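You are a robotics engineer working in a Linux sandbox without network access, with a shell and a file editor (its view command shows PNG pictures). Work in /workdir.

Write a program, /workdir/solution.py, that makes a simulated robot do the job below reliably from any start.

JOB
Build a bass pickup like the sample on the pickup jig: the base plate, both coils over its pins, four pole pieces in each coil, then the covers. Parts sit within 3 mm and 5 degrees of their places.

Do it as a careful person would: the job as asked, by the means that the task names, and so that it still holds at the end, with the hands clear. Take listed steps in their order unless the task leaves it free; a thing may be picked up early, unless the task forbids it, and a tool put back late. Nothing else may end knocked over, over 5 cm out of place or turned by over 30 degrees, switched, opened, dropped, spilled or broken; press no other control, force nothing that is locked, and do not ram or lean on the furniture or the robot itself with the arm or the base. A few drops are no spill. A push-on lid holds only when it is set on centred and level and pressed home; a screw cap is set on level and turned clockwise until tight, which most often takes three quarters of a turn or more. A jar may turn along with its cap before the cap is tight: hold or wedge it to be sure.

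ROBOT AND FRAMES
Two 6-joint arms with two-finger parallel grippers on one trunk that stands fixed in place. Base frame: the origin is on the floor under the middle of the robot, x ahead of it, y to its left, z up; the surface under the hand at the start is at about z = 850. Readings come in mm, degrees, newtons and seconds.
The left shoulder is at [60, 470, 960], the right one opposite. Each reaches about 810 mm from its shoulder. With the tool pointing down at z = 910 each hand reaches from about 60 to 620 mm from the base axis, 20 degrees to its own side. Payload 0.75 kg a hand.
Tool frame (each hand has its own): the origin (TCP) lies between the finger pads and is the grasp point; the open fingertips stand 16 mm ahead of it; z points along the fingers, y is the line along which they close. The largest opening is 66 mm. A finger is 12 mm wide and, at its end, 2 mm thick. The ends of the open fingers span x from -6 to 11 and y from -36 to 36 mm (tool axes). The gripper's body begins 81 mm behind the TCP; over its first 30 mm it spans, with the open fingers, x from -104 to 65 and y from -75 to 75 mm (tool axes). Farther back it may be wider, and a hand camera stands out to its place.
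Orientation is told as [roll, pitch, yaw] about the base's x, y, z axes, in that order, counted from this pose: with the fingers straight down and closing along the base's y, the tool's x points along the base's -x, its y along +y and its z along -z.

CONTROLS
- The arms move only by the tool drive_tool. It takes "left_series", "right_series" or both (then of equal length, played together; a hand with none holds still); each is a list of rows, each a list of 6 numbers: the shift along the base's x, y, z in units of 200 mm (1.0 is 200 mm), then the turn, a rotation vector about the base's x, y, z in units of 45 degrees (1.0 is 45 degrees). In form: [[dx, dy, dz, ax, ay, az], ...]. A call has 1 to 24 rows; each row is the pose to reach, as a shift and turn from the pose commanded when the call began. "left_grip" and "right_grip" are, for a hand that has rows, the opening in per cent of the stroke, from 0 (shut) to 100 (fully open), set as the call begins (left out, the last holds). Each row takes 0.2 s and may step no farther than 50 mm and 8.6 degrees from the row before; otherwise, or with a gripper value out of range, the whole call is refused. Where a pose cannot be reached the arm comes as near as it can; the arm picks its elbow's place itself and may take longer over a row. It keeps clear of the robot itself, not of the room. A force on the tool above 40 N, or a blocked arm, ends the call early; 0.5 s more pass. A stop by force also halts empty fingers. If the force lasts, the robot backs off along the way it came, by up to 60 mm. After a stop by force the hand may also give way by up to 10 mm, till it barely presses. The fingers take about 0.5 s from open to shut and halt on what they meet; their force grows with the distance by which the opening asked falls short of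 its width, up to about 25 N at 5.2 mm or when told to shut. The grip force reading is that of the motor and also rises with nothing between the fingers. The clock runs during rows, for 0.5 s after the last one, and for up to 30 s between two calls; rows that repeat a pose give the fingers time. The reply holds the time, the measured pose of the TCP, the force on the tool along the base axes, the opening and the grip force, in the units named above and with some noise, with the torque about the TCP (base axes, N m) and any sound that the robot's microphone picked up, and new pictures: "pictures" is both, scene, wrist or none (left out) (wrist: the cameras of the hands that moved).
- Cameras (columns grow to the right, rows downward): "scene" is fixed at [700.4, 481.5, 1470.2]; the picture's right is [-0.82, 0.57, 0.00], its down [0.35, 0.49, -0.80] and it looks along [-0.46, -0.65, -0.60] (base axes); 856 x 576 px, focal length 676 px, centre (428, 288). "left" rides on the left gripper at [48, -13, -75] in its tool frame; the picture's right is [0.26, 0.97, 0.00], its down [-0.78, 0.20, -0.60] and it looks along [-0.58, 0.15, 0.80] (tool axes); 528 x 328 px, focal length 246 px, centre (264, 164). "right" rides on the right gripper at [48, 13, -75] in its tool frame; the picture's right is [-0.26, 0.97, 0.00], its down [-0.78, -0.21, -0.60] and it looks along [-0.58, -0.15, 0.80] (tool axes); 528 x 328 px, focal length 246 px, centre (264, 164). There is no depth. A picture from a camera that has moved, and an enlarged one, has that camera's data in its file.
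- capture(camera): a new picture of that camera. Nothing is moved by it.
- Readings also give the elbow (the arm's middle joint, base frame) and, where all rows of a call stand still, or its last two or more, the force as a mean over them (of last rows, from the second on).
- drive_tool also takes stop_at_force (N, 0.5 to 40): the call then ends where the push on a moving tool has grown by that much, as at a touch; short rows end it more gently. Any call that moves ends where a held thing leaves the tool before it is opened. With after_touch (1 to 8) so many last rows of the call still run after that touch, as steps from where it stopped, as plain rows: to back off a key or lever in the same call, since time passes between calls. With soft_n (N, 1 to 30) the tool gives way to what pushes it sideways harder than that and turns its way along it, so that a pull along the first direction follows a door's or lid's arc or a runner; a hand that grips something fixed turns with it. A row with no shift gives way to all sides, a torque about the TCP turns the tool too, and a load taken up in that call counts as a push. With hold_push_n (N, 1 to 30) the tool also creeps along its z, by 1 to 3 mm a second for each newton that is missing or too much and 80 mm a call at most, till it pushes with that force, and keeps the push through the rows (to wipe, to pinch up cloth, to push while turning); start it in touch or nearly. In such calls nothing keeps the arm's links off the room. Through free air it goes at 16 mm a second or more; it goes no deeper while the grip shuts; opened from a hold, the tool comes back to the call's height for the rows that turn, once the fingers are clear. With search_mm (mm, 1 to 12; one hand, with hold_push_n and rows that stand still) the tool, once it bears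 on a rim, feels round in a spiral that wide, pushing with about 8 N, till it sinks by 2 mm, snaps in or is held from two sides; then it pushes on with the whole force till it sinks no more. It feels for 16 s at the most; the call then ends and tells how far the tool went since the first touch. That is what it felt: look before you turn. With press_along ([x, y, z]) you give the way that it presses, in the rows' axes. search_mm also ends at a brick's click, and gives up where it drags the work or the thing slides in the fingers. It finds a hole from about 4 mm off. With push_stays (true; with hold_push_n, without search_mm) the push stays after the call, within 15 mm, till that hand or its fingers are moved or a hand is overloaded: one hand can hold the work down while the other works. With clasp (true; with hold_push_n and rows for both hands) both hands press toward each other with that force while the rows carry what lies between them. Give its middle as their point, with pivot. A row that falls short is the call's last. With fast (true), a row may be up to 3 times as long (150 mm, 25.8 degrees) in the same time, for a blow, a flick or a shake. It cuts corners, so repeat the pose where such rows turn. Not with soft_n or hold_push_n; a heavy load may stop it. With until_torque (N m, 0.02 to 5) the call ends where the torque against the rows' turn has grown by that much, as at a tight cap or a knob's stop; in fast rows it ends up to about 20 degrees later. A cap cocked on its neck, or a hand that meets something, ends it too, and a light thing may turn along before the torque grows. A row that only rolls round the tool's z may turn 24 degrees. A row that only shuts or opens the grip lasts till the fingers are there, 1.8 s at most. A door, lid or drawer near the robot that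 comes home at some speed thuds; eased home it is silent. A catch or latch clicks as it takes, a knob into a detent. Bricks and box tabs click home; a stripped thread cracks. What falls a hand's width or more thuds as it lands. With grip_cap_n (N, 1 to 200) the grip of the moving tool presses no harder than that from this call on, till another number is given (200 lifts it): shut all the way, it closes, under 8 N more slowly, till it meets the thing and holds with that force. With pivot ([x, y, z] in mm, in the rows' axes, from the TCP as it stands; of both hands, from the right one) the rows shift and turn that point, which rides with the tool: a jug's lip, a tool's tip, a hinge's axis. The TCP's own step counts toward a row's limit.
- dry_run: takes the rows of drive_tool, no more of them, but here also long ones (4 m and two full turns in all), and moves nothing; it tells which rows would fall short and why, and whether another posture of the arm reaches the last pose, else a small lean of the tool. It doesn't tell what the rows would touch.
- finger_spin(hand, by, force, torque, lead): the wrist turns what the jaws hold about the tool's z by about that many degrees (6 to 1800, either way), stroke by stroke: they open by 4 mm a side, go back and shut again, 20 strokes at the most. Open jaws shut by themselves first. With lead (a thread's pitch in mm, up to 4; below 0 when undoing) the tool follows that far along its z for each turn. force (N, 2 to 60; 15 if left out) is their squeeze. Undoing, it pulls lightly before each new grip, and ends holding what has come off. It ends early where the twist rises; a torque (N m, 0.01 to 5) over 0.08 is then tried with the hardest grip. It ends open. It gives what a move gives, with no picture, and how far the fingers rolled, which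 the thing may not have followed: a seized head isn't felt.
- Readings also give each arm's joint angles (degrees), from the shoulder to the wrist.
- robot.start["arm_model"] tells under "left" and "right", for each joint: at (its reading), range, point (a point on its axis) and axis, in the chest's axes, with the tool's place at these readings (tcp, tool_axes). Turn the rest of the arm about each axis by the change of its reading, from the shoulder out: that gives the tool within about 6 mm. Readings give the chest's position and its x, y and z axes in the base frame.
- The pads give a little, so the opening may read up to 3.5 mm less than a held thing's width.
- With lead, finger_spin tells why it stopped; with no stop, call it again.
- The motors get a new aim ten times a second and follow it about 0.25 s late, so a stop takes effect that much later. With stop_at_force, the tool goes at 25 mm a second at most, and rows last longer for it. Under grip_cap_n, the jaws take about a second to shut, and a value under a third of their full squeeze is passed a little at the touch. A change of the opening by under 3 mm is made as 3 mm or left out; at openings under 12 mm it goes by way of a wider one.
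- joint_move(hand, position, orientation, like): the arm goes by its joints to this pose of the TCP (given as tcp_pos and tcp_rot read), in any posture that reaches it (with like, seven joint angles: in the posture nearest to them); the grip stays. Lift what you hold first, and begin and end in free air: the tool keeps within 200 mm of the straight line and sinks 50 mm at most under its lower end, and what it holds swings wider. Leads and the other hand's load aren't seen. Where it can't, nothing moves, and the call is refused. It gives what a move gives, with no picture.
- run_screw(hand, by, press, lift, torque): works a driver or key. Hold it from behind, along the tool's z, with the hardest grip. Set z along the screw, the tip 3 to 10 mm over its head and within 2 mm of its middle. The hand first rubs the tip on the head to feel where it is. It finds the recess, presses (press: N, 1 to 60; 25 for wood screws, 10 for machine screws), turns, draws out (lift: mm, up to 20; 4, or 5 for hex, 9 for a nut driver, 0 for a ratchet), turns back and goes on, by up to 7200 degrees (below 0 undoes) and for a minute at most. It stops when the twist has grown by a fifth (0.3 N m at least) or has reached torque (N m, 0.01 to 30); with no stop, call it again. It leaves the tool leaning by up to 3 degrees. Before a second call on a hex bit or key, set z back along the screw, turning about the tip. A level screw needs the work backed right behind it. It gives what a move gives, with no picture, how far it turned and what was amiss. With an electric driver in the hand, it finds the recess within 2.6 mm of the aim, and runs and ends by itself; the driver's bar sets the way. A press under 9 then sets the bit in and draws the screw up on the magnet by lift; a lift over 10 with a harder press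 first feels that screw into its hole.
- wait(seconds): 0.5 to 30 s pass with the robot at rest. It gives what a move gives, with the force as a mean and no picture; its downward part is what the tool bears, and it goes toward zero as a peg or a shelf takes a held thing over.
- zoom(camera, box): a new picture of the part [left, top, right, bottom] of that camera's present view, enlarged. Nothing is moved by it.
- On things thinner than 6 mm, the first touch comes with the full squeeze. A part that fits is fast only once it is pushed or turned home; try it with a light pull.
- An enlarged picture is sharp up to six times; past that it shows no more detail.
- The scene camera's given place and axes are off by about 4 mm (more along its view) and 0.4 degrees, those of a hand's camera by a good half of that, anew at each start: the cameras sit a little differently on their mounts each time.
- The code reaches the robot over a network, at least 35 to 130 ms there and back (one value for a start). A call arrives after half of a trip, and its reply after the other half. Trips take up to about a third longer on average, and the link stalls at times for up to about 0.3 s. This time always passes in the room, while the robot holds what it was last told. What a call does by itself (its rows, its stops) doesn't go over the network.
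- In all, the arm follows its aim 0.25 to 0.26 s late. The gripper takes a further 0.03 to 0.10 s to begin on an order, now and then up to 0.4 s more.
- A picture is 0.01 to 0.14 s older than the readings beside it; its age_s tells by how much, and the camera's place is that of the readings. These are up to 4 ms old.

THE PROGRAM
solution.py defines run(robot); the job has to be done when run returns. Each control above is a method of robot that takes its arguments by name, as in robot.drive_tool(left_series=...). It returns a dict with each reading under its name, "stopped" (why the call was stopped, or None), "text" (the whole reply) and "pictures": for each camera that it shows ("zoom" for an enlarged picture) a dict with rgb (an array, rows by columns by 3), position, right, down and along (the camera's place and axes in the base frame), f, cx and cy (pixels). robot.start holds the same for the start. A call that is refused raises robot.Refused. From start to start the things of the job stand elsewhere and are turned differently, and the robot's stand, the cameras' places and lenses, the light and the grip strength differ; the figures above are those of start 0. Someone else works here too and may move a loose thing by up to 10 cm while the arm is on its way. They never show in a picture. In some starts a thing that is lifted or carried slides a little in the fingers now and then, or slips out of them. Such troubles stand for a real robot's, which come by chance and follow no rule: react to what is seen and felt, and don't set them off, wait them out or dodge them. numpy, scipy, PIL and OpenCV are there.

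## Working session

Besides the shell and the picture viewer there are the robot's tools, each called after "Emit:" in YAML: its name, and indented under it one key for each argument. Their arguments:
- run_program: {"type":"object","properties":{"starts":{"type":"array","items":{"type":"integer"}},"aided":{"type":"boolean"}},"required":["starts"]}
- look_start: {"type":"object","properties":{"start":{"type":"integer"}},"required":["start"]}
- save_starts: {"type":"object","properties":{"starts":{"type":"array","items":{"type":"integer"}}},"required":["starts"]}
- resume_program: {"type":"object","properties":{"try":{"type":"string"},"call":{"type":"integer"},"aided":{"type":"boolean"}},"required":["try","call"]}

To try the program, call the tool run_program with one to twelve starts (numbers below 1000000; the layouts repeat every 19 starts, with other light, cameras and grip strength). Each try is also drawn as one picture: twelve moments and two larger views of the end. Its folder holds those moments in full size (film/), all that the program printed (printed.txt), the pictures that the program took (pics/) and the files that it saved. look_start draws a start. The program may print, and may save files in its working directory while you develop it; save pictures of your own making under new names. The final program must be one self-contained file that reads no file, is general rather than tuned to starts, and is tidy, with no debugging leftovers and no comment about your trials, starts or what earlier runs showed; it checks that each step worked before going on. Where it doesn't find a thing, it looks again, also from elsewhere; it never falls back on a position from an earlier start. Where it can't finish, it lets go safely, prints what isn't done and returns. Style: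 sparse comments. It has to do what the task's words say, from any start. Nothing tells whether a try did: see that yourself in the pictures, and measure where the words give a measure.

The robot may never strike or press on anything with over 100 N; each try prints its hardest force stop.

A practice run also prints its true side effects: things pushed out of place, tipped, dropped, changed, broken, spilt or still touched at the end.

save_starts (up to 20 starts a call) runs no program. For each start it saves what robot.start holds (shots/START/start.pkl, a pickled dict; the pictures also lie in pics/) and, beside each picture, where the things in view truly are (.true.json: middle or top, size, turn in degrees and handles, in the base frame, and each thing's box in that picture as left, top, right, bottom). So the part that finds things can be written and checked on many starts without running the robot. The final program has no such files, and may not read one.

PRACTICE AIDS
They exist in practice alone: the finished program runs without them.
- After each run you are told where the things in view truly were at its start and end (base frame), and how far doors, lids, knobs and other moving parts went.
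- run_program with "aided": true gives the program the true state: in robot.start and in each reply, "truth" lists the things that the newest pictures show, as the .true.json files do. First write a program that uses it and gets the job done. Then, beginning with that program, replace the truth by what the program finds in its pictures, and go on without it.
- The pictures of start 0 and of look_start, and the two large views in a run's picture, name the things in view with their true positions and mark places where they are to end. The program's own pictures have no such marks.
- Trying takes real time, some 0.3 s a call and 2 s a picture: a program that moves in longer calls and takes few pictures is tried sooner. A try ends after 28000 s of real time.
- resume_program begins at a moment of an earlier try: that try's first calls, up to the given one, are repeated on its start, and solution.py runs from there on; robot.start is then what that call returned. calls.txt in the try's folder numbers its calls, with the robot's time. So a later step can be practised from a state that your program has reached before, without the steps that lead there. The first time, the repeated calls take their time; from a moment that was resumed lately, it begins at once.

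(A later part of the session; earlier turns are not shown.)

```bash
cd /workdir; ls; wc -l src/*.py; cat w/build.sh; cat src/g_job.py
```

```text
pics
runs
shots
solution.py
src
src_013
src_014
src_018
src_019
src_v1
start0
w
   236 src/a_geom.py
   273 src/b_vis.py
   236 src/c_world.py
   186 src/d_find.py
   284 src/e_arm.py
   228 src/f_plan.py
   468 src/g_job.py
    95 src/z_dbg.py
  2006 total
#!/bin/sh
cd /workdir/src
if [ "$1" = final ]; then cat [a-y]_*.py > ../solution.py; else cat [a-z]_*.py > ../solution.py; fi
python3 -c "import ast;ast.parse(open('/workdir/solution.py').read())" && wc -l ../solution.py


# ---------------------------------------------------------------- the job

# How a thing may sit in the fingers, about the fingertips: as it was picked, after a slide and after a knock.
HELD = spread(0.6, 0.1, 0.5, 0.2, 0.3, 0.2)
SLID = HELD + spread(0.8, 0, 3, 0, 0, 0)
KNOCKED = SLID + spread(0, 0, 0, 2, 7, 0)
MOVED = spread(6, 6, 0, 0, 0, 8)
UNSEATED = spread(1, 1, 3, 3, 3, 1)
JOSTLED = spread(0.3, 0.3, 0, 0, 0, 0.2)
SHIFTS = [(0, 0), (0, 0), (0.9, 0), (-0.9, 0), (0, 0.9), (0, -0.9)]


class Job:
    def __init__(self, robot):
        self.world = World()
        self.scene = Scene(robot, self.world)
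        self.arms = [Arm(robot, self.world, side) for side in ('right', 'left')]
        self.planner = Planner(self.world, self.arms)
        self.goals = []
        self.false_spots = []
        self.slants = itertools.cycle((0, 25, -25))

    # ------------------------------------------------------------ looking

    def make_way(self, arm):
        for other in self.arms:
            if other is not arm:
                other.park()

    def survey(self, swing=0.0):
        for arm in self.arms:
            arm.park(swing)
        return self.scene.panorama(BENCH)

    def view(self, arm, point, turned, distance):
        """Brings the camera to where the point shows beyond the open fingertips, if the arm gets there."""
        outward = unit(np.r_[(point - arm.shoulder)[:2], 0])
        ahead = arm.eye[:3, 3] + distance * unit([-0.33, -0.1 * np.sign(arm.eye[1, 3]), 1])
        for lean in range(0, 50, 5):
            R = turn(np.cross(outward, UP) * lean * DEG) @ turn(UP * (np.arctan2(outward[1], outward[0]) + turned * DEG)) @ DOWN
            hand = pose(R, point - R @ ahead)
            hand = raised(hand, max(0, TABLE + 80 - arm.lowest(hand)))
            if arm.reaches(hand):
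                self.make_way(arm)
                arm.travel(hand)
                if arm.width < STROKE - 2:
                    arm.grip(STROKE)
                return arm.knows_fingers or arm.find_fingers()
        return False

    def nearest_arms(self, point):
        return sorted(self.arms, key=lambda arm: norm(point - arm.shoulder))

    def landmarks(self, picture, skip=()):
        """Learns from the larger things in the picture; tells which were seen."""
        order = [t for kind in COUNTS for t in self.world.of_kind(kind) if kind not in ('pole', 'sample', 'rest')]
        return [t for t in order if t not in skip and norm(t.T[:3, 3] - picture.source.hand[:3, 3]) < 190
                and self.world.see(picture, t)]

    def calibrate(self, arm):
        """Looks at a large thing from three sides, which tells the errors of the arm's joints."""
        seen = 0
        for landmark in [t for kind in ('jig', 'holder', 'plate') for t in self.world.of_kind(kind)]:
            for turned, distance, shift in (0, 190, 0), (-80, 175, 30), (80, 175, -30), (20, 215, 50), (-30, 180, -50):
                point = apply(landmark.T, [shift, 0, 12])
                if seen < 3 and norm((landmark.middle - arm.shoulder)[:2]) < 720 and self.view(arm, point, turned, distance):
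                    picture = arm.look()
                    if self.world.see(picture, landmark, spread(3, 3, 0, 0, 0, 1)):
                        self.landmarks(picture, [landmark])
                        detect(self.world, picture, 'sample', square(landmark.middle, 260))
                        seen += 1
        arm.calibrated = seen > 0

    def recheck(self, picture, point, seen):
        """Drops the loose blocks around a point that do not show, as a falling part may have knocked them away."""
        world = self.world
        for thing in [t for t in world.things if t.kind in BLOCKS and not t.placed and t not in seen]:
            if norm((thing.middle - point)[:2]) < 55 and not world.see(picture, thing, thing.own(MOVED)):
                world.remove(thing)

    def check_bores(self, picture):
        """Counts a missing pole piece as placed if it shows in an open bore, into which it may have fallen."""
        world = self.world
        for goal in self.goals:
            if goal.kind == 'pole' and goal.part is None and world.lacks('pole'):
                thing = Thing('pole', goal.T)
                known = world.clearance(thing.middle[None], [goal.parent]) < 0
                world.put(thing, goal.T, 2 * JOSTLED, goal.parent)
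                if known or not (convincing(thing, world.match(picture, thing), 0.2) and self.claim(thing, picture)):
                    world.remove(thing)

    def examine(self, kind, point, reach, turned=0):
        """Looks for missing things around a point with a hand's camera; returns the doubtful places."""
        for arm in self.nearest_arms(point) if self.world.lacks(kind) else []:
            if self.view(arm, point, turned, 160 + reach):
                area = square(point, reach + SHAPES[kind].size[0] / 2)
                picture = arm.look(np.array(list(itertools.product(area[:2], area[2:], [TABLE + 10]))), 8)
                seen = self.landmarks(picture)
                if self.world.lost_at is not None and norm((point - self.world.lost_at)[:2]) < 1:
                    self.recheck(picture, point, seen)
                self.check_bores(picture)
                return detect(self.world, picture, kind, area, askew=True)
        return []

    def search(self, kind):
        """Looks for missing things where one was lost, in the fixed camera, and then all over the bench."""
        world, tried, slant = self.world, [], next(self.slants)
        near = np.r_[(np.mean([t.middle for t in world.things] or [[400, 0, 0]], axis=0)
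                      if world.lost_at is None else world.lost_at)[:2], TABLE + 10]

        def follow(hints):
            for point in hints:
                if all(norm(point - other) > 20 for other in tried):
                    tried.append(point)
                    for turned in 0, 70, -70:
                        if not self.examine(kind, point, 25, turned + slant):
                            break

        def on_bench(points, margin):
            bench = self.planner.bench
            return [p for p in points if bench is None or outside(bench, p[None])[0] < margin]

        if world.lost_at is not None:
            follow(self.examine(kind, near, 50, slant - 35)[:1])
        for swing in 0, 50 * DEG:
            if world.lacks(kind):
                picture = self.survey(swing)
                follow(on_bench(detect(world, picture, kind, avoid=self.false_spots), 110)[:4])
                if kind == 'pole':
                    follow(on_bench(detect(world, picture, kind, askew=True, least=np.inf), 110)[:6])
        sweep = on_bench(ground_grid(BENCH, TABLE + 10, 90).reshape(-1, 3), 70)
        for point in sorted(sweep, key=lambda p: norm(p - near)):
            if world.lost_at is None or norm(point - near) < 100 or not world.loose(kind):
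                follow(self.examine(kind, point, 55)[:1])
        world.lost_at = None

    def in_hand(self, arm, picture, knocked):
        """Measures how the thing sits in the fingers, and masks it in the picture."""
        thing, bare = arm.held, picture.masked(np.zeros(picture.mask.shape))

        def outline(at):
            edges = self.world.outline(thing, None, at)
            return edges[~arm.fingers_hide(apply(at, edges[:, :3]))]

        across = np.abs(arm.taken[:3, 1].round())
        pads = pose(np.stack([ALONG, across, np.cross(ALONG, across)], 1), arm.taken[:3, 3])
        fits = [locate(bare, inv(arm.taken @ arm.eye), rebased(S, pads), outline, 0.5) for S in (HELD, SLID, KNOCKED)]
        handicaps = 0, 0.02, 0.03 if thing.kind != 'pole' else 0.06 if knocked else 0.15
        fit = fits[np.argmax([fit.quality - handicap for fit, handicap in zip(fits, handicaps)])]
        if fit.quality > 0.27:
            arm.grasp = inv(arm.eye @ fit.M)
        mask, M = picture.mask.astype(np.uint8), inv(arm.eye) @ inv(arm.grasp)
        for low, high in zip(thing.shape.low, thing.shape.high):
            fill_outline(mask, picture.pixels(apply(M, list(itertools.product(*zip(low - 0.4, high + 0.4))))))
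        return picture.masked(mask)

    def sight(self, arm, goal, knocked=False):
        """One picture of the held part and of what it goes on."""
        points = apply(arm.hand @ inv(arm.grasp), arm.held.shape.corners)
        picture = arm.look(np.vstack([points, goal.parent.corners]), 6) if goal.parent else arm.look(points, 20)
        return self.landmarks(self.in_hand(arm, picture, knocked))

    # ------------------------------------------------------------ handling

    def claim(self, thing, picture):
        """Counts a part as placed if it sits in an open goal, and measures it anew as lying level there."""
        for goal in self.goals:
            if goal.part is None and goal.kind == thing.kind and not thing.placed and goal.holds(thing):
                goal.part, thing.placed = thing, True
                self.world.put(thing, goal.nearest(thing), 2 * JOSTLED, goal.parent)
                self.world.see(picture, thing)
        return thing.placed

    def reach_for(self, arm, thing, hand, opening):
        """Brings the hand to a pose by a thing, looking on the way. False if the thing has to be planned anew."""
        local, before = inv(thing.T) @ hand, thing.corners
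        depth = ((thing.corners - hand[:3, 3]) @ (withdrawn(hand, 1) - hand)[:3, 3]).max()
        # Shut fingers would hide the thing, so they stay open for a single look from higher up.
        looks = [(36, 22, opening, True), (9, 7, opening, not thing.tumbled)] if opening else [(55, 22, STROKE, True)]
        self.make_way(arm)
        for height, margin, width, unsure in looks:
            arm.travel(withdrawn(thing.T @ local, depth + height))
            if abs(arm.width - width) > 2:
                arm.grip(width)
            picture = arm.look(thing.corners, margin)
            if not self.world.see(picture, thing, unsure * thing.own(PROPPED if is_askew(thing.T) else MOVED)):
                self.false_spots.append(thing.middle)
                raise self.world.lose(thing, thing.middle, 'is not where it was', fallen=False)
            shifted = norm(thing.corners - before, axis=1).max() > 3
            if self.claim(thing, picture) or (shifted and self.planner.strain(arm, thing.T @ local, opening, thing) > BRUSHING):
                return False
        hand = thing.T @ local
        if not opening:
            arm.grip(0)
            arm.move(withdrawn(hand, depth + 12))
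        arm.settle(withdrawn(hand, depth + 2), 0.7, 2)
        if not arm.lower(hand):
            raise Mishap(f'something is in the way of the {thing.kind}')
        arm.settle(hand, 0.6, 2)
        return True

    def dislodge(self, thing, arm, hand, stroke):
        """Pushes a part along with the fingertips, in short steps and only while it gives way."""
        local = inv(thing.T) @ hand
        if self.reach_for(arm, thing, hand, 0):
            hand = thing.T @ local
            arm.move(raised(hand, -1.5), free=False)
            start = raised(hand, arm.hand[2, 3] - hand[2, 3] - 0.2)
            for share in np.linspace(0.25, 1.25, 5):
                hand = pose(p=share * stroke) @ start
                arm.move(hand, free=False)
                if arm.offset(hand)[0] > 6 or (arm.hand - start)[:3, 3] @ unit(stroke) > norm(stroke) - 1:
                    break
            arm.move(pose(p=-3 * unit(stroke)) @ arm.hand, free=False)
            arm.rise(35)
            self.world.forget(thing, thing.middle + stroke * 0.7)

    def pick(self, arm, thing, goal):
        _, grasp, source, opening = self.planner.plan(arm, thing, goal, thing.T)
        local = inv(thing.T) @ source
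        if not self.reach_for(arm, thing, source @ grasp, opening):
            return False
        arm.grip(0)
        thing.T = thing.T @ local
        arm.held, arm.taken = thing, inv(thing.T) @ arm.hand
        arm.taken[:3, 3] += grasp[:3, 1] * (grasp[:3, 1] @ (grasp - arm.taken)[:3, 3])
        arm.grasp = arm.taken
        self.world.remove(thing)
        arm.check_hold()
        arm.rise(26)
        return True

    def jostle(self):
        for goal in self.goals:
            if goal.part and goal.kind != 'pole':
                self.world.loosen(goal.part, JOSTLED)

    def insert(self, arm, goal, hand_at):
        """Lines the part up and tries it lightly, a little to each side in turn, till it goes in."""
        for attempt, shift in enumerate(SHIFTS):
            arm.move(hand_at(goal.entry + 7, shift))
            arm.settle(hand_at(goal.entry + 3, shift), 0.5, 2)
            self.sight(arm, goal, knocked=attempt % 2 == 1)
            arm.settle(hand_at(goal.entry + 2.5, shift), 0.4, 4)
            end = goal.drop(arm.grasp) - 0.4
            home = arm.lower(hand_at(max(goal.entry - 3, end), shift)) and arm.lower(hand_at(end, shift))
            self.jostle()
            if home:
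                return
            arm.rise(hand_at(goal.entry + 9)[2, 3] - arm.hand[2, 3])
        self.world.lost_at = goal.T[:3, 3]
        raise Mishap(f'the {goal.kind} does not go home')

    def confirm(self, arm, thing, goal):
        """Looks at a part that was let go, from a second side if need be."""
        slack = thing.own(UNSEATED if goal.parent else MOVED / 4)
        for again in False, True:
            if not again or self.view(arm, thing.middle, 60, 170):
                picture = arm.look(np.vstack([thing.corners, (goal.parent or thing).corners]), 10)
                self.landmarks(picture, [thing])
                if self.world.see(picture, thing, slack):
                    return self.claim(thing, picture)
        raise self.world.lose(thing, thing.middle, 'is not where it was put')

    def press(self, arm, thing, hand):
        """Pushes down, with the fingertips, a part that has stopped short of its place."""
        arm.travel(raised(hand, 25))
        arm.grip(0 if thing.kind == 'pole' else 16)
        arm.settle(raised(hand, 14), 0.6, 3)
        arm.lower(raised(hand, -1))
        arm.rise(24)
        arm.grip(WIDTHS[thing.kind] + 12)
        self.world.loosen(thing, UNSEATED)

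    def approach(self, arm, goal):
        """Brings the held part over its goal and looks at both; tells which way round it is to go."""
        for back, height in (0, 16), (30, 16), (0, 45):
            costs = self.planner.aims(arm, arm.held, goal, arm.grasp)
            if np.isinf(min(costs)):
                raise Mishap(f'the {goal.kind} cannot be put there as it is held')
            way = np.argmin(costs)
            hand = raised(goal.options()[way] @ arm.grasp, goal.entry + height)
            arm.travel(pose(p=back * unit(hand[:3, 0] * [1, 1, 0])) @ hand)
            seen = self.sight(arm, goal) or goal.parent is None
            if seen and np.isfinite(self.planner.aims(arm, arm.held, goal, arm.grasp)[way]):
                return way
        raise Mishap(f'the place for the {goal.kind} is not to be seen')

    def deliver(self, arm, goal):
        way = self.approach(arm, goal)
        local = inv(goal.T) @ goal.options()[way]

        def hand_at(height, shift=(0, 0)):
            return raised(goal.T @ flat(*shift, 0) @ local @ arm.grasp, height)

        if arm.offset(hand_at(0))[0] > 6:
            arm.travel(hand_at(goal.entry + 16))
        if goal.parent:
            self.insert(arm, goal, hand_at)
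        else:
            arm.settle(hand_at(4), 1.0, 2)
            arm.lower(hand_at(-1.2))
        arm.move(raised(arm.hand, -0.2), free=False)

    def place(self, arm, goal):
        thing = arm.held
        tumbled = thing.tumbled or is_tumbled(goal.kind, goal.T)
        try:
            self.deliver(arm, goal)
        except Loss:
            # A part that leaves the fingers right over its goal may well have fallen into it.
            if norm((arm.hand @ inv(arm.grasp) - goal.T)[:2, 3]) > 5:
                raise
        arm.held, thing.T = None, arm.hand @ inv(arm.grasp)
        arm.grip(span(goal.kind, arm.taken) + 7)
        self.world.put(thing, goal.nearest(thing), 2 * JOSTLED if goal.parent else MOVED / 16, goal.parent)
        arm.rise(24)
        if tumbled:
            arm.rise(20)
            self.world.forget(thing, thing.middle)
            self.world.clues.append(Clue(thing, thing.T, np.zeros(3), 1.5 * CHANCE))
        elif not self.confirm(arm, thing, goal) and goal.parent:
            aside, above = goal.miss(thing)
            if aside < 2 and 0 < above < goal.entry - 1:
                self.press(arm, thing, goal.nearest(thing) @ pose(arm.grasp[:3, :3], thing.shape.size[2] * UP))
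                self.confirm(arm, thing, goal)
            if not thing.placed:
                raise Mishap(f'the {goal.kind} does not sit in its place')

    def set_aside(self, arm):
        for spot in self.planner.free_spots(arm.held, [arm], 3) if arm.held and not arm.held.tumbled else []:
            if min(self.planner.aims(arm, arm.held, spot, arm.grasp)) < BRUSHING:
                return self.place(arm, spot)

    def let_go(self, arm):
        """Puts what the hand still holds back where it came from, and lifts the hand clear."""
        thing = arm.held
        if thing:
            arm.travel(raised(thing.T @ arm.taken, 20))
            arm.settle(raised(thing.T @ arm.taken, 8))
            arm.lower(thing.T @ arm.taken)
            arm.held = None
            self.world.put(thing, thing.T, MOVED / 16)
        if thing or arm.lowest(arm.hand) < self.world.carry - 25:
            arm.grip(max(arm.width + 6, 14))
            arm.rise(30)

    def clear_hands(self):
        for arm, step in itertools.product(self.arms, (self.set_aside, self.let_go)):
            try:
                step(arm)
            except Mishap as mishap:
                print('While letting go:', mishap)

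    def advance(self, goal):
        """One move of a loose part toward the goal."""
        world = self.world

        def in_the_way(thing):
            return thing.tumbled or world.of_kind('jig')[0].distance((thing.middle * [1, 1, 0] + TABLE * UP)[None])[0] < 10

        if world.lost_at is not None or not world.loose(goal.kind):
            self.search(goal.kind)
            self.planner.chart()
        if goal.part:
            return
        best = np.inf, None, None, None
        for thing in sorted(world.loose(goal.kind), key=lambda t: (not in_the_way(t), t.failures, norm(t.middle - goal.T[:3, 3]))):
            if best[0] > 9:
                cost, arm, stop = self.planner.route(thing, goal)
                best = min(best, (cost - 100 * in_the_way(thing), arm, stop, thing), key=lambda route: route[0])
        _, arm, stop, thing = best
        if thing is None:
            for thing in world.loose(goal.kind):
                push = self.planner.shove(thing)
                if push:
                    self.dislodge(thing, *push)
                    return
                world.forget(thing, thing.middle, fallen=False)
            raise Mishap(f'no {goal.kind} is within reach')
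        try:
            if self.pick(arm, thing, stop):
                self.place(arm, stop)
        except Mishap:
            thing.failures += 1
            raise

    def fill(self, goals):
        """Works till each goal holds a part, and returns the parts."""
        self.goals += [goal for goal in goals if goal not in self.goals]
        mishaps = 0
        for _ in range(4 * len(goals) + 12):
            goal = next((goal for goal in goals if goal.part is None), None)
            if goal is None:
                return [goal.part for goal in goals]
            try:
                self.advance(goal)
            except Mishap as mishap:
                mishaps += 1
                if mishaps > 5 + len(goals):
                    raise
                print('Trying again:', mishap)
                self.clear_hands()
                if any(arm.held for arm in self.arms):
                    raise
        raise Mishap(f'a {goals[0].kind} does not get to its place')

    def prepare(self):
        world, picture = self.world, self.survey()
        for kind in 'jig', 'sample', 'holder', 'plate', 'rest':
            detect(world, picture, kind, least=0.36 if kind == 'sample' else 0.42)
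        self.search('jig')
        if world.lacks('jig'):
            raise Mishap('the jig is not to be found')
        for arm in reversed(self.arms):
            self.calibrate(arm)
        self.arms[:] = [arm for arm in self.arms if arm.calibrated]
        for kind in 'cover', 'coil', 'pole':
            detect(world, picture, kind, least=0.36 if kind == 'pole' else 0.42)
        self.planner.chart(picture)
        for kind in 'holder', 'plate', 'cover', 'coil', 'pole':
            self.search(kind)
        self.planner.chart()

    def review(self, goals):
        """A last look, after which parts that are seen out of place count as loose again."""
        jig = self.world.of_kind('jig')[0]
        for arm in self.nearest_arms(jig.middle):
            if self.view(arm, jig.middle, 0, 200):
                picture = arm.look(jig.corners, 10)
                self.world.see(picture, jig)
                for goal in goals:
                    if self.world.see(picture, goal.part, UNSEATED) and not goal.holds(goal.part):
                        goal.part.placed, goal.part = False, None
                return

    def build(self):
        self.prepare()
        plate, = self.fill([Goal('plate', flat(0, 0, 20), self.world.of_kind('jig')[0])])
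        coils = self.fill([Goal('coil', flat(30 * s, -17 * s, 3), plate) for s in SIDES])
        self.fill([Goal('pole', flat(x, 0, 0), coil) for coil in coils for x in BORES])
        covers = [Goal('cover', np.eye(4), coil) for coil in coils]
        self.fill(covers)
        self.review(covers)
        self.fill(covers)

    def finish(self):
        self.clear_hands()
        for arm in self.arms:
            try:
                arm.park()
            except Mishap as mishap:
                print('While parking:', mishap)
        for kind in GRIPS:
            missing = COUNTS[kind] - sum(goal.kind == kind and goal.part is not None for goal in self.goals)
            if missing:
                print(f'Not done: {missing} of {COUNTS[kind]} {kind} parts are not in place.')


def run(robot):
    job = Job(robot)
    try:
        job.build()
    except Mishap as mishap:
        print('Stopped:', mishap)
    job.finish()
```

```bash
cd /workdir/src; cat a_geom.py b_vis.py
```

```text
"""Builds a bass pickup on its jig: base plate, two coils, eight pole pieces, two covers.

Known shapes are fitted to the edges in the pictures. One Kalman filter holds the poses of the
things together with the errors of the arms and cameras, so each look also calibrates the robot.
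Lengths are in mm and angles in radians.
"""
import collections
import functools
import itertools

import cv2
import numpy as np
from numpy.linalg import inv, norm
from scipy import fft
from scipy.spatial import ConvexHull
from scipy.spatial.transform import Rotation

DEG = np.pi / 180
TABLE = 850.0
ALONG, _, UP = np.eye(3)


class Mishap(Exception):
    """A step did not work out."""


class Loss(Mishap):
    """A part is not where it should be."""


# ---------------------------------------------------------------- poses

def pose(R=None, p=(0, 0, 0)):
    T = np.eye(4)
    T[:3, 3] = p
    if R is not None:
        T[:3, :3] = R
    return T


def turn(v):
    return Rotation.from_rotvec(v).as_matrix()


def flat(x, y, z, yaw=0.0):
    return pose(turn(UP * yaw), (x, y, z))


def raised(T, dz):
    return pose(p=UP * dz) @ T


def withdrawn(hand, distance):
    """The hand moved upward in the plane between its fingers."""
    return pose(p=distance * unit(UP - hand[:3, 1] * hand[2, 1])) @ hand


def apply(T, X):
    return np.asarray(X, float) @ T[:3, :3].T + T[:3, 3]


def twist(x):
    return pose(turn(x[3:]), x[:3])


def untwist(T):
    return np.r_[T[:3, 3], Rotation.from_matrix(T[:3, :3]).as_rotvec()]


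def adjoint(T):
    R = T[:3, :3]
    return np.block([[R, np.cross(T[:3, 3], R.T).T], [np.zeros((3, 3)), R]])


def rebased(S, T):
    """The covariance of a twist about the frame T, as one about the frame that T is given in."""
    return adjoint(T) @ S @ adjoint(T).T


def yaw_of(T):
    return np.arctan2(T[1, 0], T[0, 0])


def top_side(T):
    """The frame's own direction that points up the most."""
    return np.sign(T[2, :3]) * (np.arange(3) == np.argmax(np.abs(T[2, :3])))


def is_askew(T):
    return np.abs(T[2, :3]).max() < 0.99


def is_tumbled(kind, T):
    return kind in BLOCKS and top_side(T)[2] < 1


def is_lying(T):
    return abs(T[2, 2]) < 0.7


def unit(v):
    return np.asarray(v, float) / (norm(v) + 1e-12)


def spread(*sigmas):
    """Covariance of a twist from three lengths and three angles in degrees."""
    return np.diag(np.square(np.array(sigmas) * [1, 1, 1, DEG, DEG, DEG]))


# ---------------------------------------------------------------- shapes
# An edge is a row of point, tangent and the normal of a face that has to be in view.
# Each shape has its origin in the middle of its underside and its length along x.

def line(a, b, n, face=UP):
    a, b = np.array(a, float), np.array(b, float)
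    s = (np.arange(n)[:, None] + 0.75) / (n + 0.5)
    return np.hstack([a + s * (b - a), np.tile(np.r_[unit(b - a), face], (n, 1))])


def arc(x, y, z, r, n, middle=0.0, width=2 * np.pi, face=UP):
    a = middle + width * ((np.arange(n) + 0.5) / n - 0.5)
    out = np.stack([np.cos(a), np.sin(a), 0 * a], 1)
    return np.hstack([out * r + [x, y, z], np.cross(UP, out), np.tile(face, (n, 1))])


class Shape:
    def __init__(self, boxes, circles=(), step=2.5):
        """boxes: x, y, length, width, bottom, top; circles: x, y, z, radius, points."""
        edges = [arc(*c) for c in circles]
        for x, y, length, width, bottom, top in boxes:
            corners = np.array([(-1, -1), (1, -1), (1, 1), (-1, 1)]) * [length / 2, width / 2] + [x, y]
            for a, b in zip(corners, np.roll(corners, -1, 0)):
                n = int(norm(b - a) / step)
                edges += [line([*a, top], [*b, top], n),
                          line([*a, bottom], [*b, bottom], n // 2, np.cross(unit([*(b - a), 0]), UP))]
        self.rows = np.vstack(edges)
        self.low = np.array([(x - l / 2, y - w / 2, z) for x, y, l, w, z, _ in boxes])
        self.high = np.array([(x + l / 2, y + w / 2, z) for x, y, l, w, _, z in boxes])
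        self.size = self.high.max(0) * [2, 2, 1]
        self.corners = np.array(list(itertools.product((-0.5, 0.5), (-0.5, 0.5), (0, 1)))) * self.size
        sideways = np.c_[np.cross(self.rows[:, 3:6], UP)[:, :2] * 0.6, np.full(len(self.rows), -0.1)]
        inner = [self.distance(self.rows[:, :3] + sideways * [s, s, 1]) < 0 for s in (1, -1)]
        on_circle = np.arange(len(self.rows)) < sum(c[4] for c in circles)
        self.rows = self.rows[on_circle | ~(inner[0] & inner[1]) | (self.rows[:, 8] < 0.5)]

    def distance(self, X):
        outside = np.maximum(self.low - X[:, None], X[:, None] - self.high)
        return (norm(np.maximum(outside, 0), axis=2) + np.minimum(outside.max(2), 0)).min(1)

    def in_view(self, eye):
        return self.visible(self.rows, eye)

    def visible(self, edges, eye):
        rays = eye - edges[:, :3]
        edges = edges[(rays * edges[:, 6:]).sum(1) > 0.15 * norm(rays, axis=1)]
        return edges[~self.hides(eye, edges[:, :3])]

    def hides(self, eye, X):
        rays = (X - eye)[:, None] + 1e-9
        a, b = (self.low + 0.3 - eye) / rays, (self.high - 0.3 - eye) / rays
        enter, leave = np.minimum(a, b).max(2), np.maximum(a, b).min(2)
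        return ((enter < leave) & (enter < 1) & (leave > 0)).any(1)


class Block(Shape):
    """A box with holes through it, which may be seen from any side. It has a band round it or is hollow below."""

    def __init__(self, length, width, height, circles, band=(), wall=0.0):
        super().__init__([(0, 0, length, width, 0, height)], circles)
        ring = self.corners[[0, 4, 6, 2]]
        frame, marks = [line(a, a + height * UP, 6) for a in ring], [arc(*c, face=0.4 * UP) for c in circles]
        marks += [arc(x, y, height - wall if wall else 0, r, n, face=-0.4 * UP) for x, y, _, r, n in circles]
        for a, b in zip(ring, np.roll(ring, -1, 0)):
            n = int(norm(b - a) / 2.5)
            frame += [line(a + z * UP, b + z * UP, n // 2 if band else n) for z in (0, height)]
            marks += [line(a + z * UP, b + z * UP, n, np.cross(unit(b - a), UP)) for z in band]
            marks += [line(a - wall * np.sign(a), b - wall * np.sign(b), n, -UP)] * bool(wall)
        self.frame, self.marks, self.shell = np.vstack(frame), np.vstack(marks), self
        tilts = [*itertools.product(range(0, 181 if wall else 91, 18), range(-40, 41, 20)), (0, 90)]
        self.tumbles = Rotation.from_euler('xyz', [(*t, yaw) for t in tilts for yaw in range(0, 360, 6)], degrees=True).as_matrix()
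        if wall:
            self.shell = Shape([(0, 0, length, width, height - wall, height)]
                               + [((length - wall) / 2 * s, 0, wall, width, 0, height) for s in SIDES]
                               + [(0, (width - wall) / 2 * s, length, wall, 0, height) for s in SIDES])

    def all_in_view(self, eye):
        self.frame[:, 6:] = unit(eye)
        return self.shell.visible(np.vstack([self.frame, self.marks]), eye)


class Rod(Shape):
    """A chamfered cylinder, whose outline depends on where it is seen from."""

    def __init__(self, radius, length, chamfer):
        self.radius, self.length, self.chamfer = radius, length, chamfer
        super().__init__([(0, 0, 2 * radius, 2 * radius, 0, length)])

    def distance(self, X):
        outside = np.c_[norm(X[:, :2], axis=1) - self.radius, np.abs(X[:, 2] - self.length / 2) - self.length / 2]
        return norm(np.maximum(outside, 0), axis=1) + np.minimum(outside.max(1), 0)

    def in_view(self, eye):
        r, c = self.radius, self.chamfer
        near, far, out = (self.length, 0, 1) if eye[2] > self.length / 2 else (0, self.length, -1)
        face, toward = unit(eye), np.arctan2(eye[1], eye[0])
        side = r * np.array([-np.sin(toward), np.cos(toward)])
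        steep = abs(eye[2] - near) / norm(eye - UP * near)
        rows = [line([*s, near - out * c], [*s, far + out * c], 12, face) for s in (side, -side)]
        rows.append(arc(0, 0, far + out * c, r, 8, toward, 2.6, face))
        if steep > 0.3:
            rows.append(arc(0, 0, near, r - c, 20, face=face))
        rows.append(arc(0, 0, near - out * c, r, 12, toward, 2 * np.pi if steep > 0.8 else 3.4, face))
        return np.vstack(rows)


SIDES = (1, -1)
BLOCKS = ('coil', 'cover')
WIDTHS = {'plate': 34.0, 'coil': 24.0, 'cover': 30.0, 'pole': 8.0}
BORES = (-18, -6, 6, 18)
SOCKETS = [(x, y) for x in (-60, -20, 20, 60) for y in (-20, 20)]
SOCKET_FLOOR = 8.0
REST_HEIGHT = 13.0
SHAPES = {
    'jig': Shape([(0, 0, 190, 85, 0, 12)] + [(40.2 * s, -17 * s, 80, 22, 12, 20) for s in SIDES],
                 [c for s in SIDES for c in ((73 * s, 26 * s, 12, 4, 10), (73 * s, -17 * s, 27.2, 2, 8))], 4.5),
    'plate': Shape([(37 * s, -17 * s, 86, 33.6, 0, 3) for s in SIDES] + [(0, 0, 32, 20, 0, 3)],
                   [(73 * s, -17 * s, 3, 2.65, 12) for s in SIDES], 3.5),
    'rest': Shape([(0, 0, 150, 60, 0, 6)] + [(40 * s, -17 * s, 48, 18, 6, 13) for s in SIDES], step=4),
    'holder': Shape([(0, 0, 160, 70, 0, 14)], [(x, y, 14, 4.75, 10) for x, y in SOCKETS], 4.5),
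    'coil': Block(62, 24, 14, [(x, 0, 14, 4.35, 16) for x in BORES] + [(27 * s, 0, 14, 1.85, 8) for s in SIDES], (1.4, 12.6)),
    'cover': Block(68, 30, 16.3, [(x, 0, 16.3, 4.8, 16) for x in BORES], wall=2.2),
    'pole': Rod(4.0, 19.0, 0.9),
    'sample': Shape([(0, 0, 170, 75, 0, 8), (0, 39.5, 100, 3, 0, 55)] + [(37 * s, -17 * s, 86, 33.6, 8, 11) for s in SIDES]
                    + [(30 * s, -17 * s, 68, 30, 11, 27.3) for s in SIDES],
                    [(30 * s + x, -17 * s, 27.3, 4.8, 14) for s in SIDES for x in BORES], 3.5),
}


# ---------------------------------------------------------------- pictures

class Picture:
    def __init__(self, rgb, f, centre, source, mask=None):
        self.rgb, self.f, self.centre, self.source = rgb, float(f), np.array(centre, float), source
        self.size = np.array(rgb.shape[1::-1])
        self.mask = np.zeros(rgb.shape[:2], bool) if mask is None else mask
        self.cache = {}

    @classmethod
    def of(cls, shot, source):
        return cls(np.asarray(shot['rgb'], np.uint8), shot['f'], (shot['cx'] - 0.5, shot['cy'] - 0.5), source)

    def pixels(self, X):
        return X[..., :2] * (self.f / np.maximum(X[..., 2:], 1.0)) + self.centre.astype(X.dtype)

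    def shows(self, uv, margin=3):
        ok = ((uv > margin) & (uv < self.size - 1 - margin)).all(-1)
        ok[ok] = ~self.mask[uv[ok][:, 1].astype(int), uv[ok][:, 0].astype(int)]
        return ok

    def around(self, uv, margin):
        a = np.clip(uv.min(0) - margin, 0, self.size - 16).astype(int)
        b = np.clip(uv.max(0) + margin, a + 16, self.size).astype(int)
        window = np.s_[a[1]:b[1], a[0]:b[0]]
        return Picture(self.rgb[window], self.f, self.centre - a, self.source, self.mask[window])

    def masked(self, mask):
        return Picture(self.rgb, self.f, self.centre, self.source, mask > 0)

    def soft(self, sigma):
        if sigma not in self.cache:
            self.cache[sigma] = cv2.GaussianBlur(self.rgb.astype(np.float32), (0, 0), sigma)
        return self.cache[sigma]

    def whiteness(self, sigma):
        sigma = usual_blur(sigma)
        if ('white', sigma) not in self.cache:
            self.cache['white', sigma] = cv2.GaussianBlur(self.rgb.min(2).astype(np.float32), (0, 0), sigma) * ~self.mask
        return self.cache['white', sigma]

    def grain(self, sigma):
        """Edge directions as cosine and sine of the doubled angle, scaled by local prominence."""
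        sigma = usual_blur(sigma)
        if ('grain', sigma) not in self.cache:
            gx, gy = (cv2.Sobel(self.soft(sigma), cv2.CV_32F, *d) * (sigma / 8) for d in ((1, 0), (0, 1)))
            energy = (gx * gx + gy * gy).sum(2) * ~self.mask
            weight = ~self.mask / (energy + cv2.GaussianBlur(energy, (0, 0), 3 * sigma) + 3)
            both = [(gy * gy - gx * gx).sum(2) * weight, -2 * (gx * gy).sum(2) * weight]
            self.cache['grain', sigma] = np.dstack(both).astype(np.float32)
        return self.cache['grain', sigma]

    def project(self, M, edges):
        """Camera points, pixels and pixel tangents of edges at the pose M in the camera's frame."""
        X = apply(M, edges[:, :3])
        uv = self.pixels(X)
        along = self.pixels(X + 0.1 * edges[:, 3:6] @ M[:3, :3].T) - uv
        return X, uv, along / (norm(along, axis=1, keepdims=True) + 1e-9)

    def agreement(self, uv, along, sigma):
        """For each row of pixel sets, how well edges with the given tangents show there."""
        doubled = np.stack([along[:, 0] ** 2 - along[:, 1] ** 2, 2 * along[:, 0] * along[:, 1]], 1)
        return sample(self.grain(sigma), uv).reshape(len(uv), -1) @ doubled.ravel() / len(along)

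    def nearest_edges(self, uv, along, radius):
        """Offsets along the normals to the most likely edge; NaN where there is none."""
        normal = along[:, ::-1] * [1, -1]
        steps = np.arange(-radius - 1, radius + 2)
        grid = uv[:, None] + steps[:, None] * normal[:, None]
        image = self.soft(0.8 if radius < 7 else 1.4)
        profile = sum(sample(image, grid + k * along[:, None]) for k in (-1.5, 0, 1.5))
        slope = norm(profile[:, 2:] - profile[:, :-2], axis=2) / 6
        slope *= sample((~self.mask).astype(np.float32), grid)[:, 1:-1] > 0.99
        a, b, c = slope[:, :-2], slope[:, 1:-1], slope[:, 2:]
        peaks = b * ((b >= a) & (b > c) & (b > 2) & (a * c > 0))
        best = np.argmax(np.sqrt(peaks) * np.exp(-(steps[2:-2] / radius) ** 2), 1)
        at = np.arange(len(uv)), best
        offset = steps[2:-2][best] + 0.5 * (a[at] - c[at]) / np.minimum(a[at] - 2 * b[at] + c[at], -1e-6)
        return np.where(peaks[at] > 0, offset, np.nan), normal


def usual_blur(sigma):
    return 1.25 ** round(np.log(max(sigma, 0.8)) / np.log(1.25))


def sample(image, uv):
    return cv2.remap(image, uv.astype(np.float32), None, cv2.INTER_LINEAR)


def pixel_jacobian(picture, M, edges, X, normal):
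    a = picture.f / X[:, 2:] * np.c_[normal, -(normal * X[:, :2]).sum(1) / X[:, 2]] @ M[:3, :3]
    return np.c_[a, np.cross(edges[:, :3], a)]


class Fit:
    """A pose in a camera's frame, with the quadratic form of what the edges say about it."""

    def __init__(self, M, quality=0.0, seen=0, H=None, b=None):
        self.M, self.quality, self.seen, self.H, self.b = M, quality, seen, H, b


def refine(picture, M, prior, S, outline, radius):
    """Pulls the edges onto the picture, from M, under the prior pose with covariance S."""
    stiffness = inv(S)
    for reach in np.geomspace(max(radius, 3), 3, 4).round().astype(int):
        edges = outline(M)
        _, uv, along = picture.project(M, edges)
        keep = picture.shows(uv)
        if keep.sum() < 12:
            return Fit(M)
        edges, uv, along = edges[keep], uv[keep], along[keep]
        offset, normal = picture.nearest_edges(uv, along, reach)
        found = np.isfinite(offset)
        target = uv + np.nan_to_num(offset)[:, None] * normal
        for scale in (0.5, 0.3, 0.22, 0.22):
            X = apply(M, edges[:, :3])
            miss = ((target - picture.pixels(X)) * normal).sum(1)
            J = pixel_jacobian(picture, M, edges, X, normal)
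            weight = found / (1 + (miss / (scale * reach)) ** 2) ** 2 * (4 / reach) ** 2
            H, b = J.T @ (J * weight[:, None]), J.T @ (weight * miss)
            step = np.linalg.solve(H + stiffness, b - stiffness @ untwist(inv(prior) @ M))
            M = M @ twist(step)
    _, uv, along = picture.project(M, edges)
    quality = picture.agreement(uv[None], along, 0.12 * picture.f / norm(M[:3, 3]))[0]
    return Fit(M, quality, len(edges), H, b - H @ step)


def locate(picture, prior, S, outline, step):
    """Tries many poses drawn from the prior on blurred edges and refines the best few."""
    edges = outline(prior)
    if len(edges) < 12:
        return Fit(prior)
    X, uv, along = picture.project(prior, edges)
    step *= picture.f / norm(X.mean(0))
    root = np.linalg.cholesky(S)
    J = pixel_jacobian(picture, prior, edges, X, along[:, ::-1] * [1, -1]) @ root
    widths = np.linalg.svd(J, compute_uv=False) / np.sqrt(len(edges))
    picture = picture.around(uv, 20 + 6 * norm(widths))
    if widths[0] < 0.5 * step:
        return refine(picture, prior, prior, S, outline, 3 + 4 * widths[0])
    count = int(min(30000, 60 * np.prod(np.maximum(1, 2 * widths / step))))
    draws = np.random.default_rng(0).normal(0, 1.25, (count, 6))
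    draws[0] = 0
    few = np.linspace(0, len(edges) - 1, min(len(edges), 110)).astype(int)
    X, moves = X[few].astype(np.float32), (draws @ root.T).astype(np.float32)
    levers = np.stack([np.broadcast_to(e, (len(few), 3)) for e in np.eye(3)]
                      + [np.cross(e, edges[few, :3]) for e in np.eye(3)]) @ prior[:3, :3].T
    levers = levers.reshape(6, -1).astype(np.float32)
    scores = np.concatenate([
        picture.agreement(picture.pixels(X + (part @ levers).reshape(len(part), -1, 3)), along[few], 0.8 * step)
        for part in np.array_split(moves, 1 + count // 4000)]) - 0.002 * (draws ** 2).sum(1)
    fits = []
    for _ in range(1 + min(6, count // 300)):
        best = np.argmax(scores)
        fit = refine(picture, prior @ twist(moves[best].astype(float)), prior, S, outline, 2.5 * step)
        miss = np.linalg.solve(root, untwist(inv(prior) @ fit.M))
        fits.append((fit.quality * min(1, fit.seen / (0.6 * max(picture.shows(picture.project(prior, edges)[1]).sum(), 1)))
                     - 0.002 * miss @ miss, len(fits), fit))
        scores[norm((draws - draws[best]) @ np.linalg.qr(J)[1].T, axis=1) < 0.8 * step * np.sqrt(len(edges))] = -9
    return max(fits)[2]


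def peaks(scores, count, gap):
    """Row and column of the highest separate peaks."""
    scores, found = scores.copy(), []
    for _ in range(count):
        row, column = np.unravel_index(np.argmax(scores), scores.shape)
        found.append((row, column))
        cv2.circle(scores, (int(column), int(row)), gap, -9, -1)
    return found


def ground_grid(area, z, step):
    x, y = np.meshgrid(np.arange(area[0], area[1], step), np.arange(area[2], area[3], step))
    return np.dstack([x, y, np.full(x.shape, z)])


def pattern_scores(picture, camera, grid, patterns):
    """For each pattern of level edges, how well it shows around each point of a level grid."""
    step, X = grid[0, 1, 0] - grid[0, 0, 0], apply(inv(camera), grid)
    uv = picture.pixels(X)
    blur = round(max(0.8, 0.4 * step * picture.f / np.median(norm(X, axis=2))), 1)
    above = Picture(sample(picture.soft(blur), uv), 1, (0, 0), None, ~picture.shows(uv, 8))
    reach = int(max(np.abs(edges[:, :2]).max() for edges, _ in patterns) / step) + 2
    padded = [fft.next_fast_len(n + reach) for n in grid.shape[:2]]
    spectrum = fft.fft2(above.grain(0.8).view(np.complex64)[..., 0], padded)
    for edges, weights in patterns:
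        u, v = (edges[:, :2] / step).round().astype(int).T
        kernel = np.zeros(padded, np.complex64)
        np.add.at(kernel, (-v, -u), np.exp(-2j * np.arctan2(edges[:, 4], edges[:, 3])) * weights)
        yield fft.ifft2(spectrum * fft.fft2(kernel)).real[:grid.shape[0], :grid.shape[1]]


def scan_tops(picture, camera, shape, base, area, count):
    """Likely poses of a flat-topped shape, from its top edges in a view from above."""
    rows = shape.rows[shape.rows[:, 8] > 0.5]
    heights, tally = np.unique(rows[:, 2], return_counts=True)
    rows = rows[rows[:, 2] == heights[np.argmax(tally)]]
    step = 1.4 if shape.size[0] < 100 else 2.5
    grid = ground_grid(area, base + rows[0, 2], step)
    yaws = np.arange(0, np.pi, 1.6 / (int(norm(shape.size[:2]) / 2 / step) + 2))
    patterns = [((rows.reshape(-1, 3) @ turn(UP * yaw).T).reshape(rows.shape), 1 / len(rows)) for yaw in yaws]
    best, best_yaw = np.full(grid.shape[:2], -9, np.float32), np.zeros(grid.shape[:2])
    for yaw, score in zip(yaws, pattern_scores(picture, camera, grid, patterns)):
        best_yaw[score > best] = yaw
        best = np.maximum(best, score)
    return [flat(*grid[at][:2], base, best_yaw[at]) for at in peaks(best, count, int(20 / step))]


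def scan_tumbled(picture, camera, shape, area, count):
    """Likely poses of a block that may lie any way up, askew and on other things."""
    eye, centred, found = camera[:3, 3], pose(p=-UP * shape.size[2] / 2), []
    for z in TABLE + 10, TABLE + 26:
        grid = ground_grid(area, z, 1.3)
        middle, patterns = grid.mean((0, 1)), []
        for R in shape.tumbles:
            T = pose(R, middle) @ centred
            edges = shape.all_in_view(apply(inv(T), eye))
            rays = apply(T, [edges[:, :3], edges[:, :3] + edges[:, 3:6]]) - eye
            points, ahead = eye - middle + rays * (z - eye[2]) / rays[..., 2:]
            # Edges that fall together count once, and the long ones, which many things have, by half.
            _, apart = np.unique((points[:, :2] / 2.5).round() @ [1, 1000], return_index=True)
            patterns.append((np.c_[points, ahead - points][apart], unit(2 - (np.abs(edges[apart, 3]) > 0.999))))
        for R, score in zip(shape.tumbles, pattern_scores(picture, camera, grid, patterns)):
            point = grid.reshape(-1, 3)[np.argmax(score)]
            found.append((score.max(), pose(turn(np.cross(unit(middle - eye), unit(point - eye))) @ R, point)))
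    best = []
    for _, T in sorted(found, key=lambda pair: -pair[0])[:20 * count]:
        if sum(norm((T - other)[:2, 3]) < 15 for other in best) < 12:
            best.append(T)
    return [T @ centred for T in best[:count]]


def gleam(picture, M, moves):
    """For each shift of a lying pole piece, how much lighter its back is than all around it."""
    eye = inv(M)[:3, 3]
    spots = [(0, 3.5), (0, 9.5), (0, 15.5), (0, -4.5), (0, 23.5), (-7, 6), (-7, 13), (7, 6), (7, 13)]
    X = apply(M, [aside * unit([-eye[1], eye[0], 0]) + along * UP for aside, along in spots]).astype(np.float32)
    light = sample(picture.whiteness(1.3 * picture.f / M[2, 3]), picture.pixels(X + moves))
    back, around = light[:, :3].min(1), light[:, 3:].max(1)
    return np.clip((back - around) / (back + 20), 0, 1) * (light > 0).all(1)


def rod_outline(picture, M, moves):
    """For each shift of a pole piece, how well both its flanks and its ends show."""
    edges = SHAPES['pole'].in_view(inv(M)[:3, 3])
    flank = np.abs(edges[:, 5]) > 0.9
    X, _, along = picture.project(M, edges)
    flanks, ends = (np.maximum(0, picture.agreement(picture.pixels(X[part].astype(np.float32) + moves),
                                                    along[part], 0.5 * picture.f / M[2, 3]))
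                    for part in (np.flatnonzero(flank)[1::3], np.flatnonzero(~flank)[::2]))
    return np.sqrt(flanks) * ends


def scan_rods(picture, camera, stances, rate, area, count):
    """The best rated poses of a pole piece in any of the stances, which are poses above the base's origin."""
    grid = ground_grid(area, 0.0, 1.0)
    best, best_stance = np.full(grid.shape[:2], -9, np.float32), np.zeros(grid.shape[:2], int)
    for row, column in itertools.product(range(0, grid.shape[0], 60), range(0, grid.shape[1], 60)):
        window = np.s_[row:row + 60, column:column + 60]
        shifts = grid[window].reshape(-1, 3)
        moves = ((shifts - shifts.mean(0)) @ camera[:3, :3]).astype(np.float32)[:, None]
        X = apply(inv(camera), shifts + (TABLE + 8) * UP)
        if X[:, 2].min() < 40 or not picture.shows(picture.pixels(X)).any():
            continue
        close = picture.around(picture.pixels(X), 24 * picture.f / X[:, 2].min())
        for k, stance in enumerate(stances):
            score = rate(close, inv(camera) @ pose(p=shifts.mean(0)) @ stance, moves).reshape(best[window].shape)
            best_stance[window][score > best[window]] = k
            best[window] = np.maximum(best[window], score)
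    return [pose(p=grid[at]) @ stances[best_stance[at]] for at in peaks(best, count, 7)]
```

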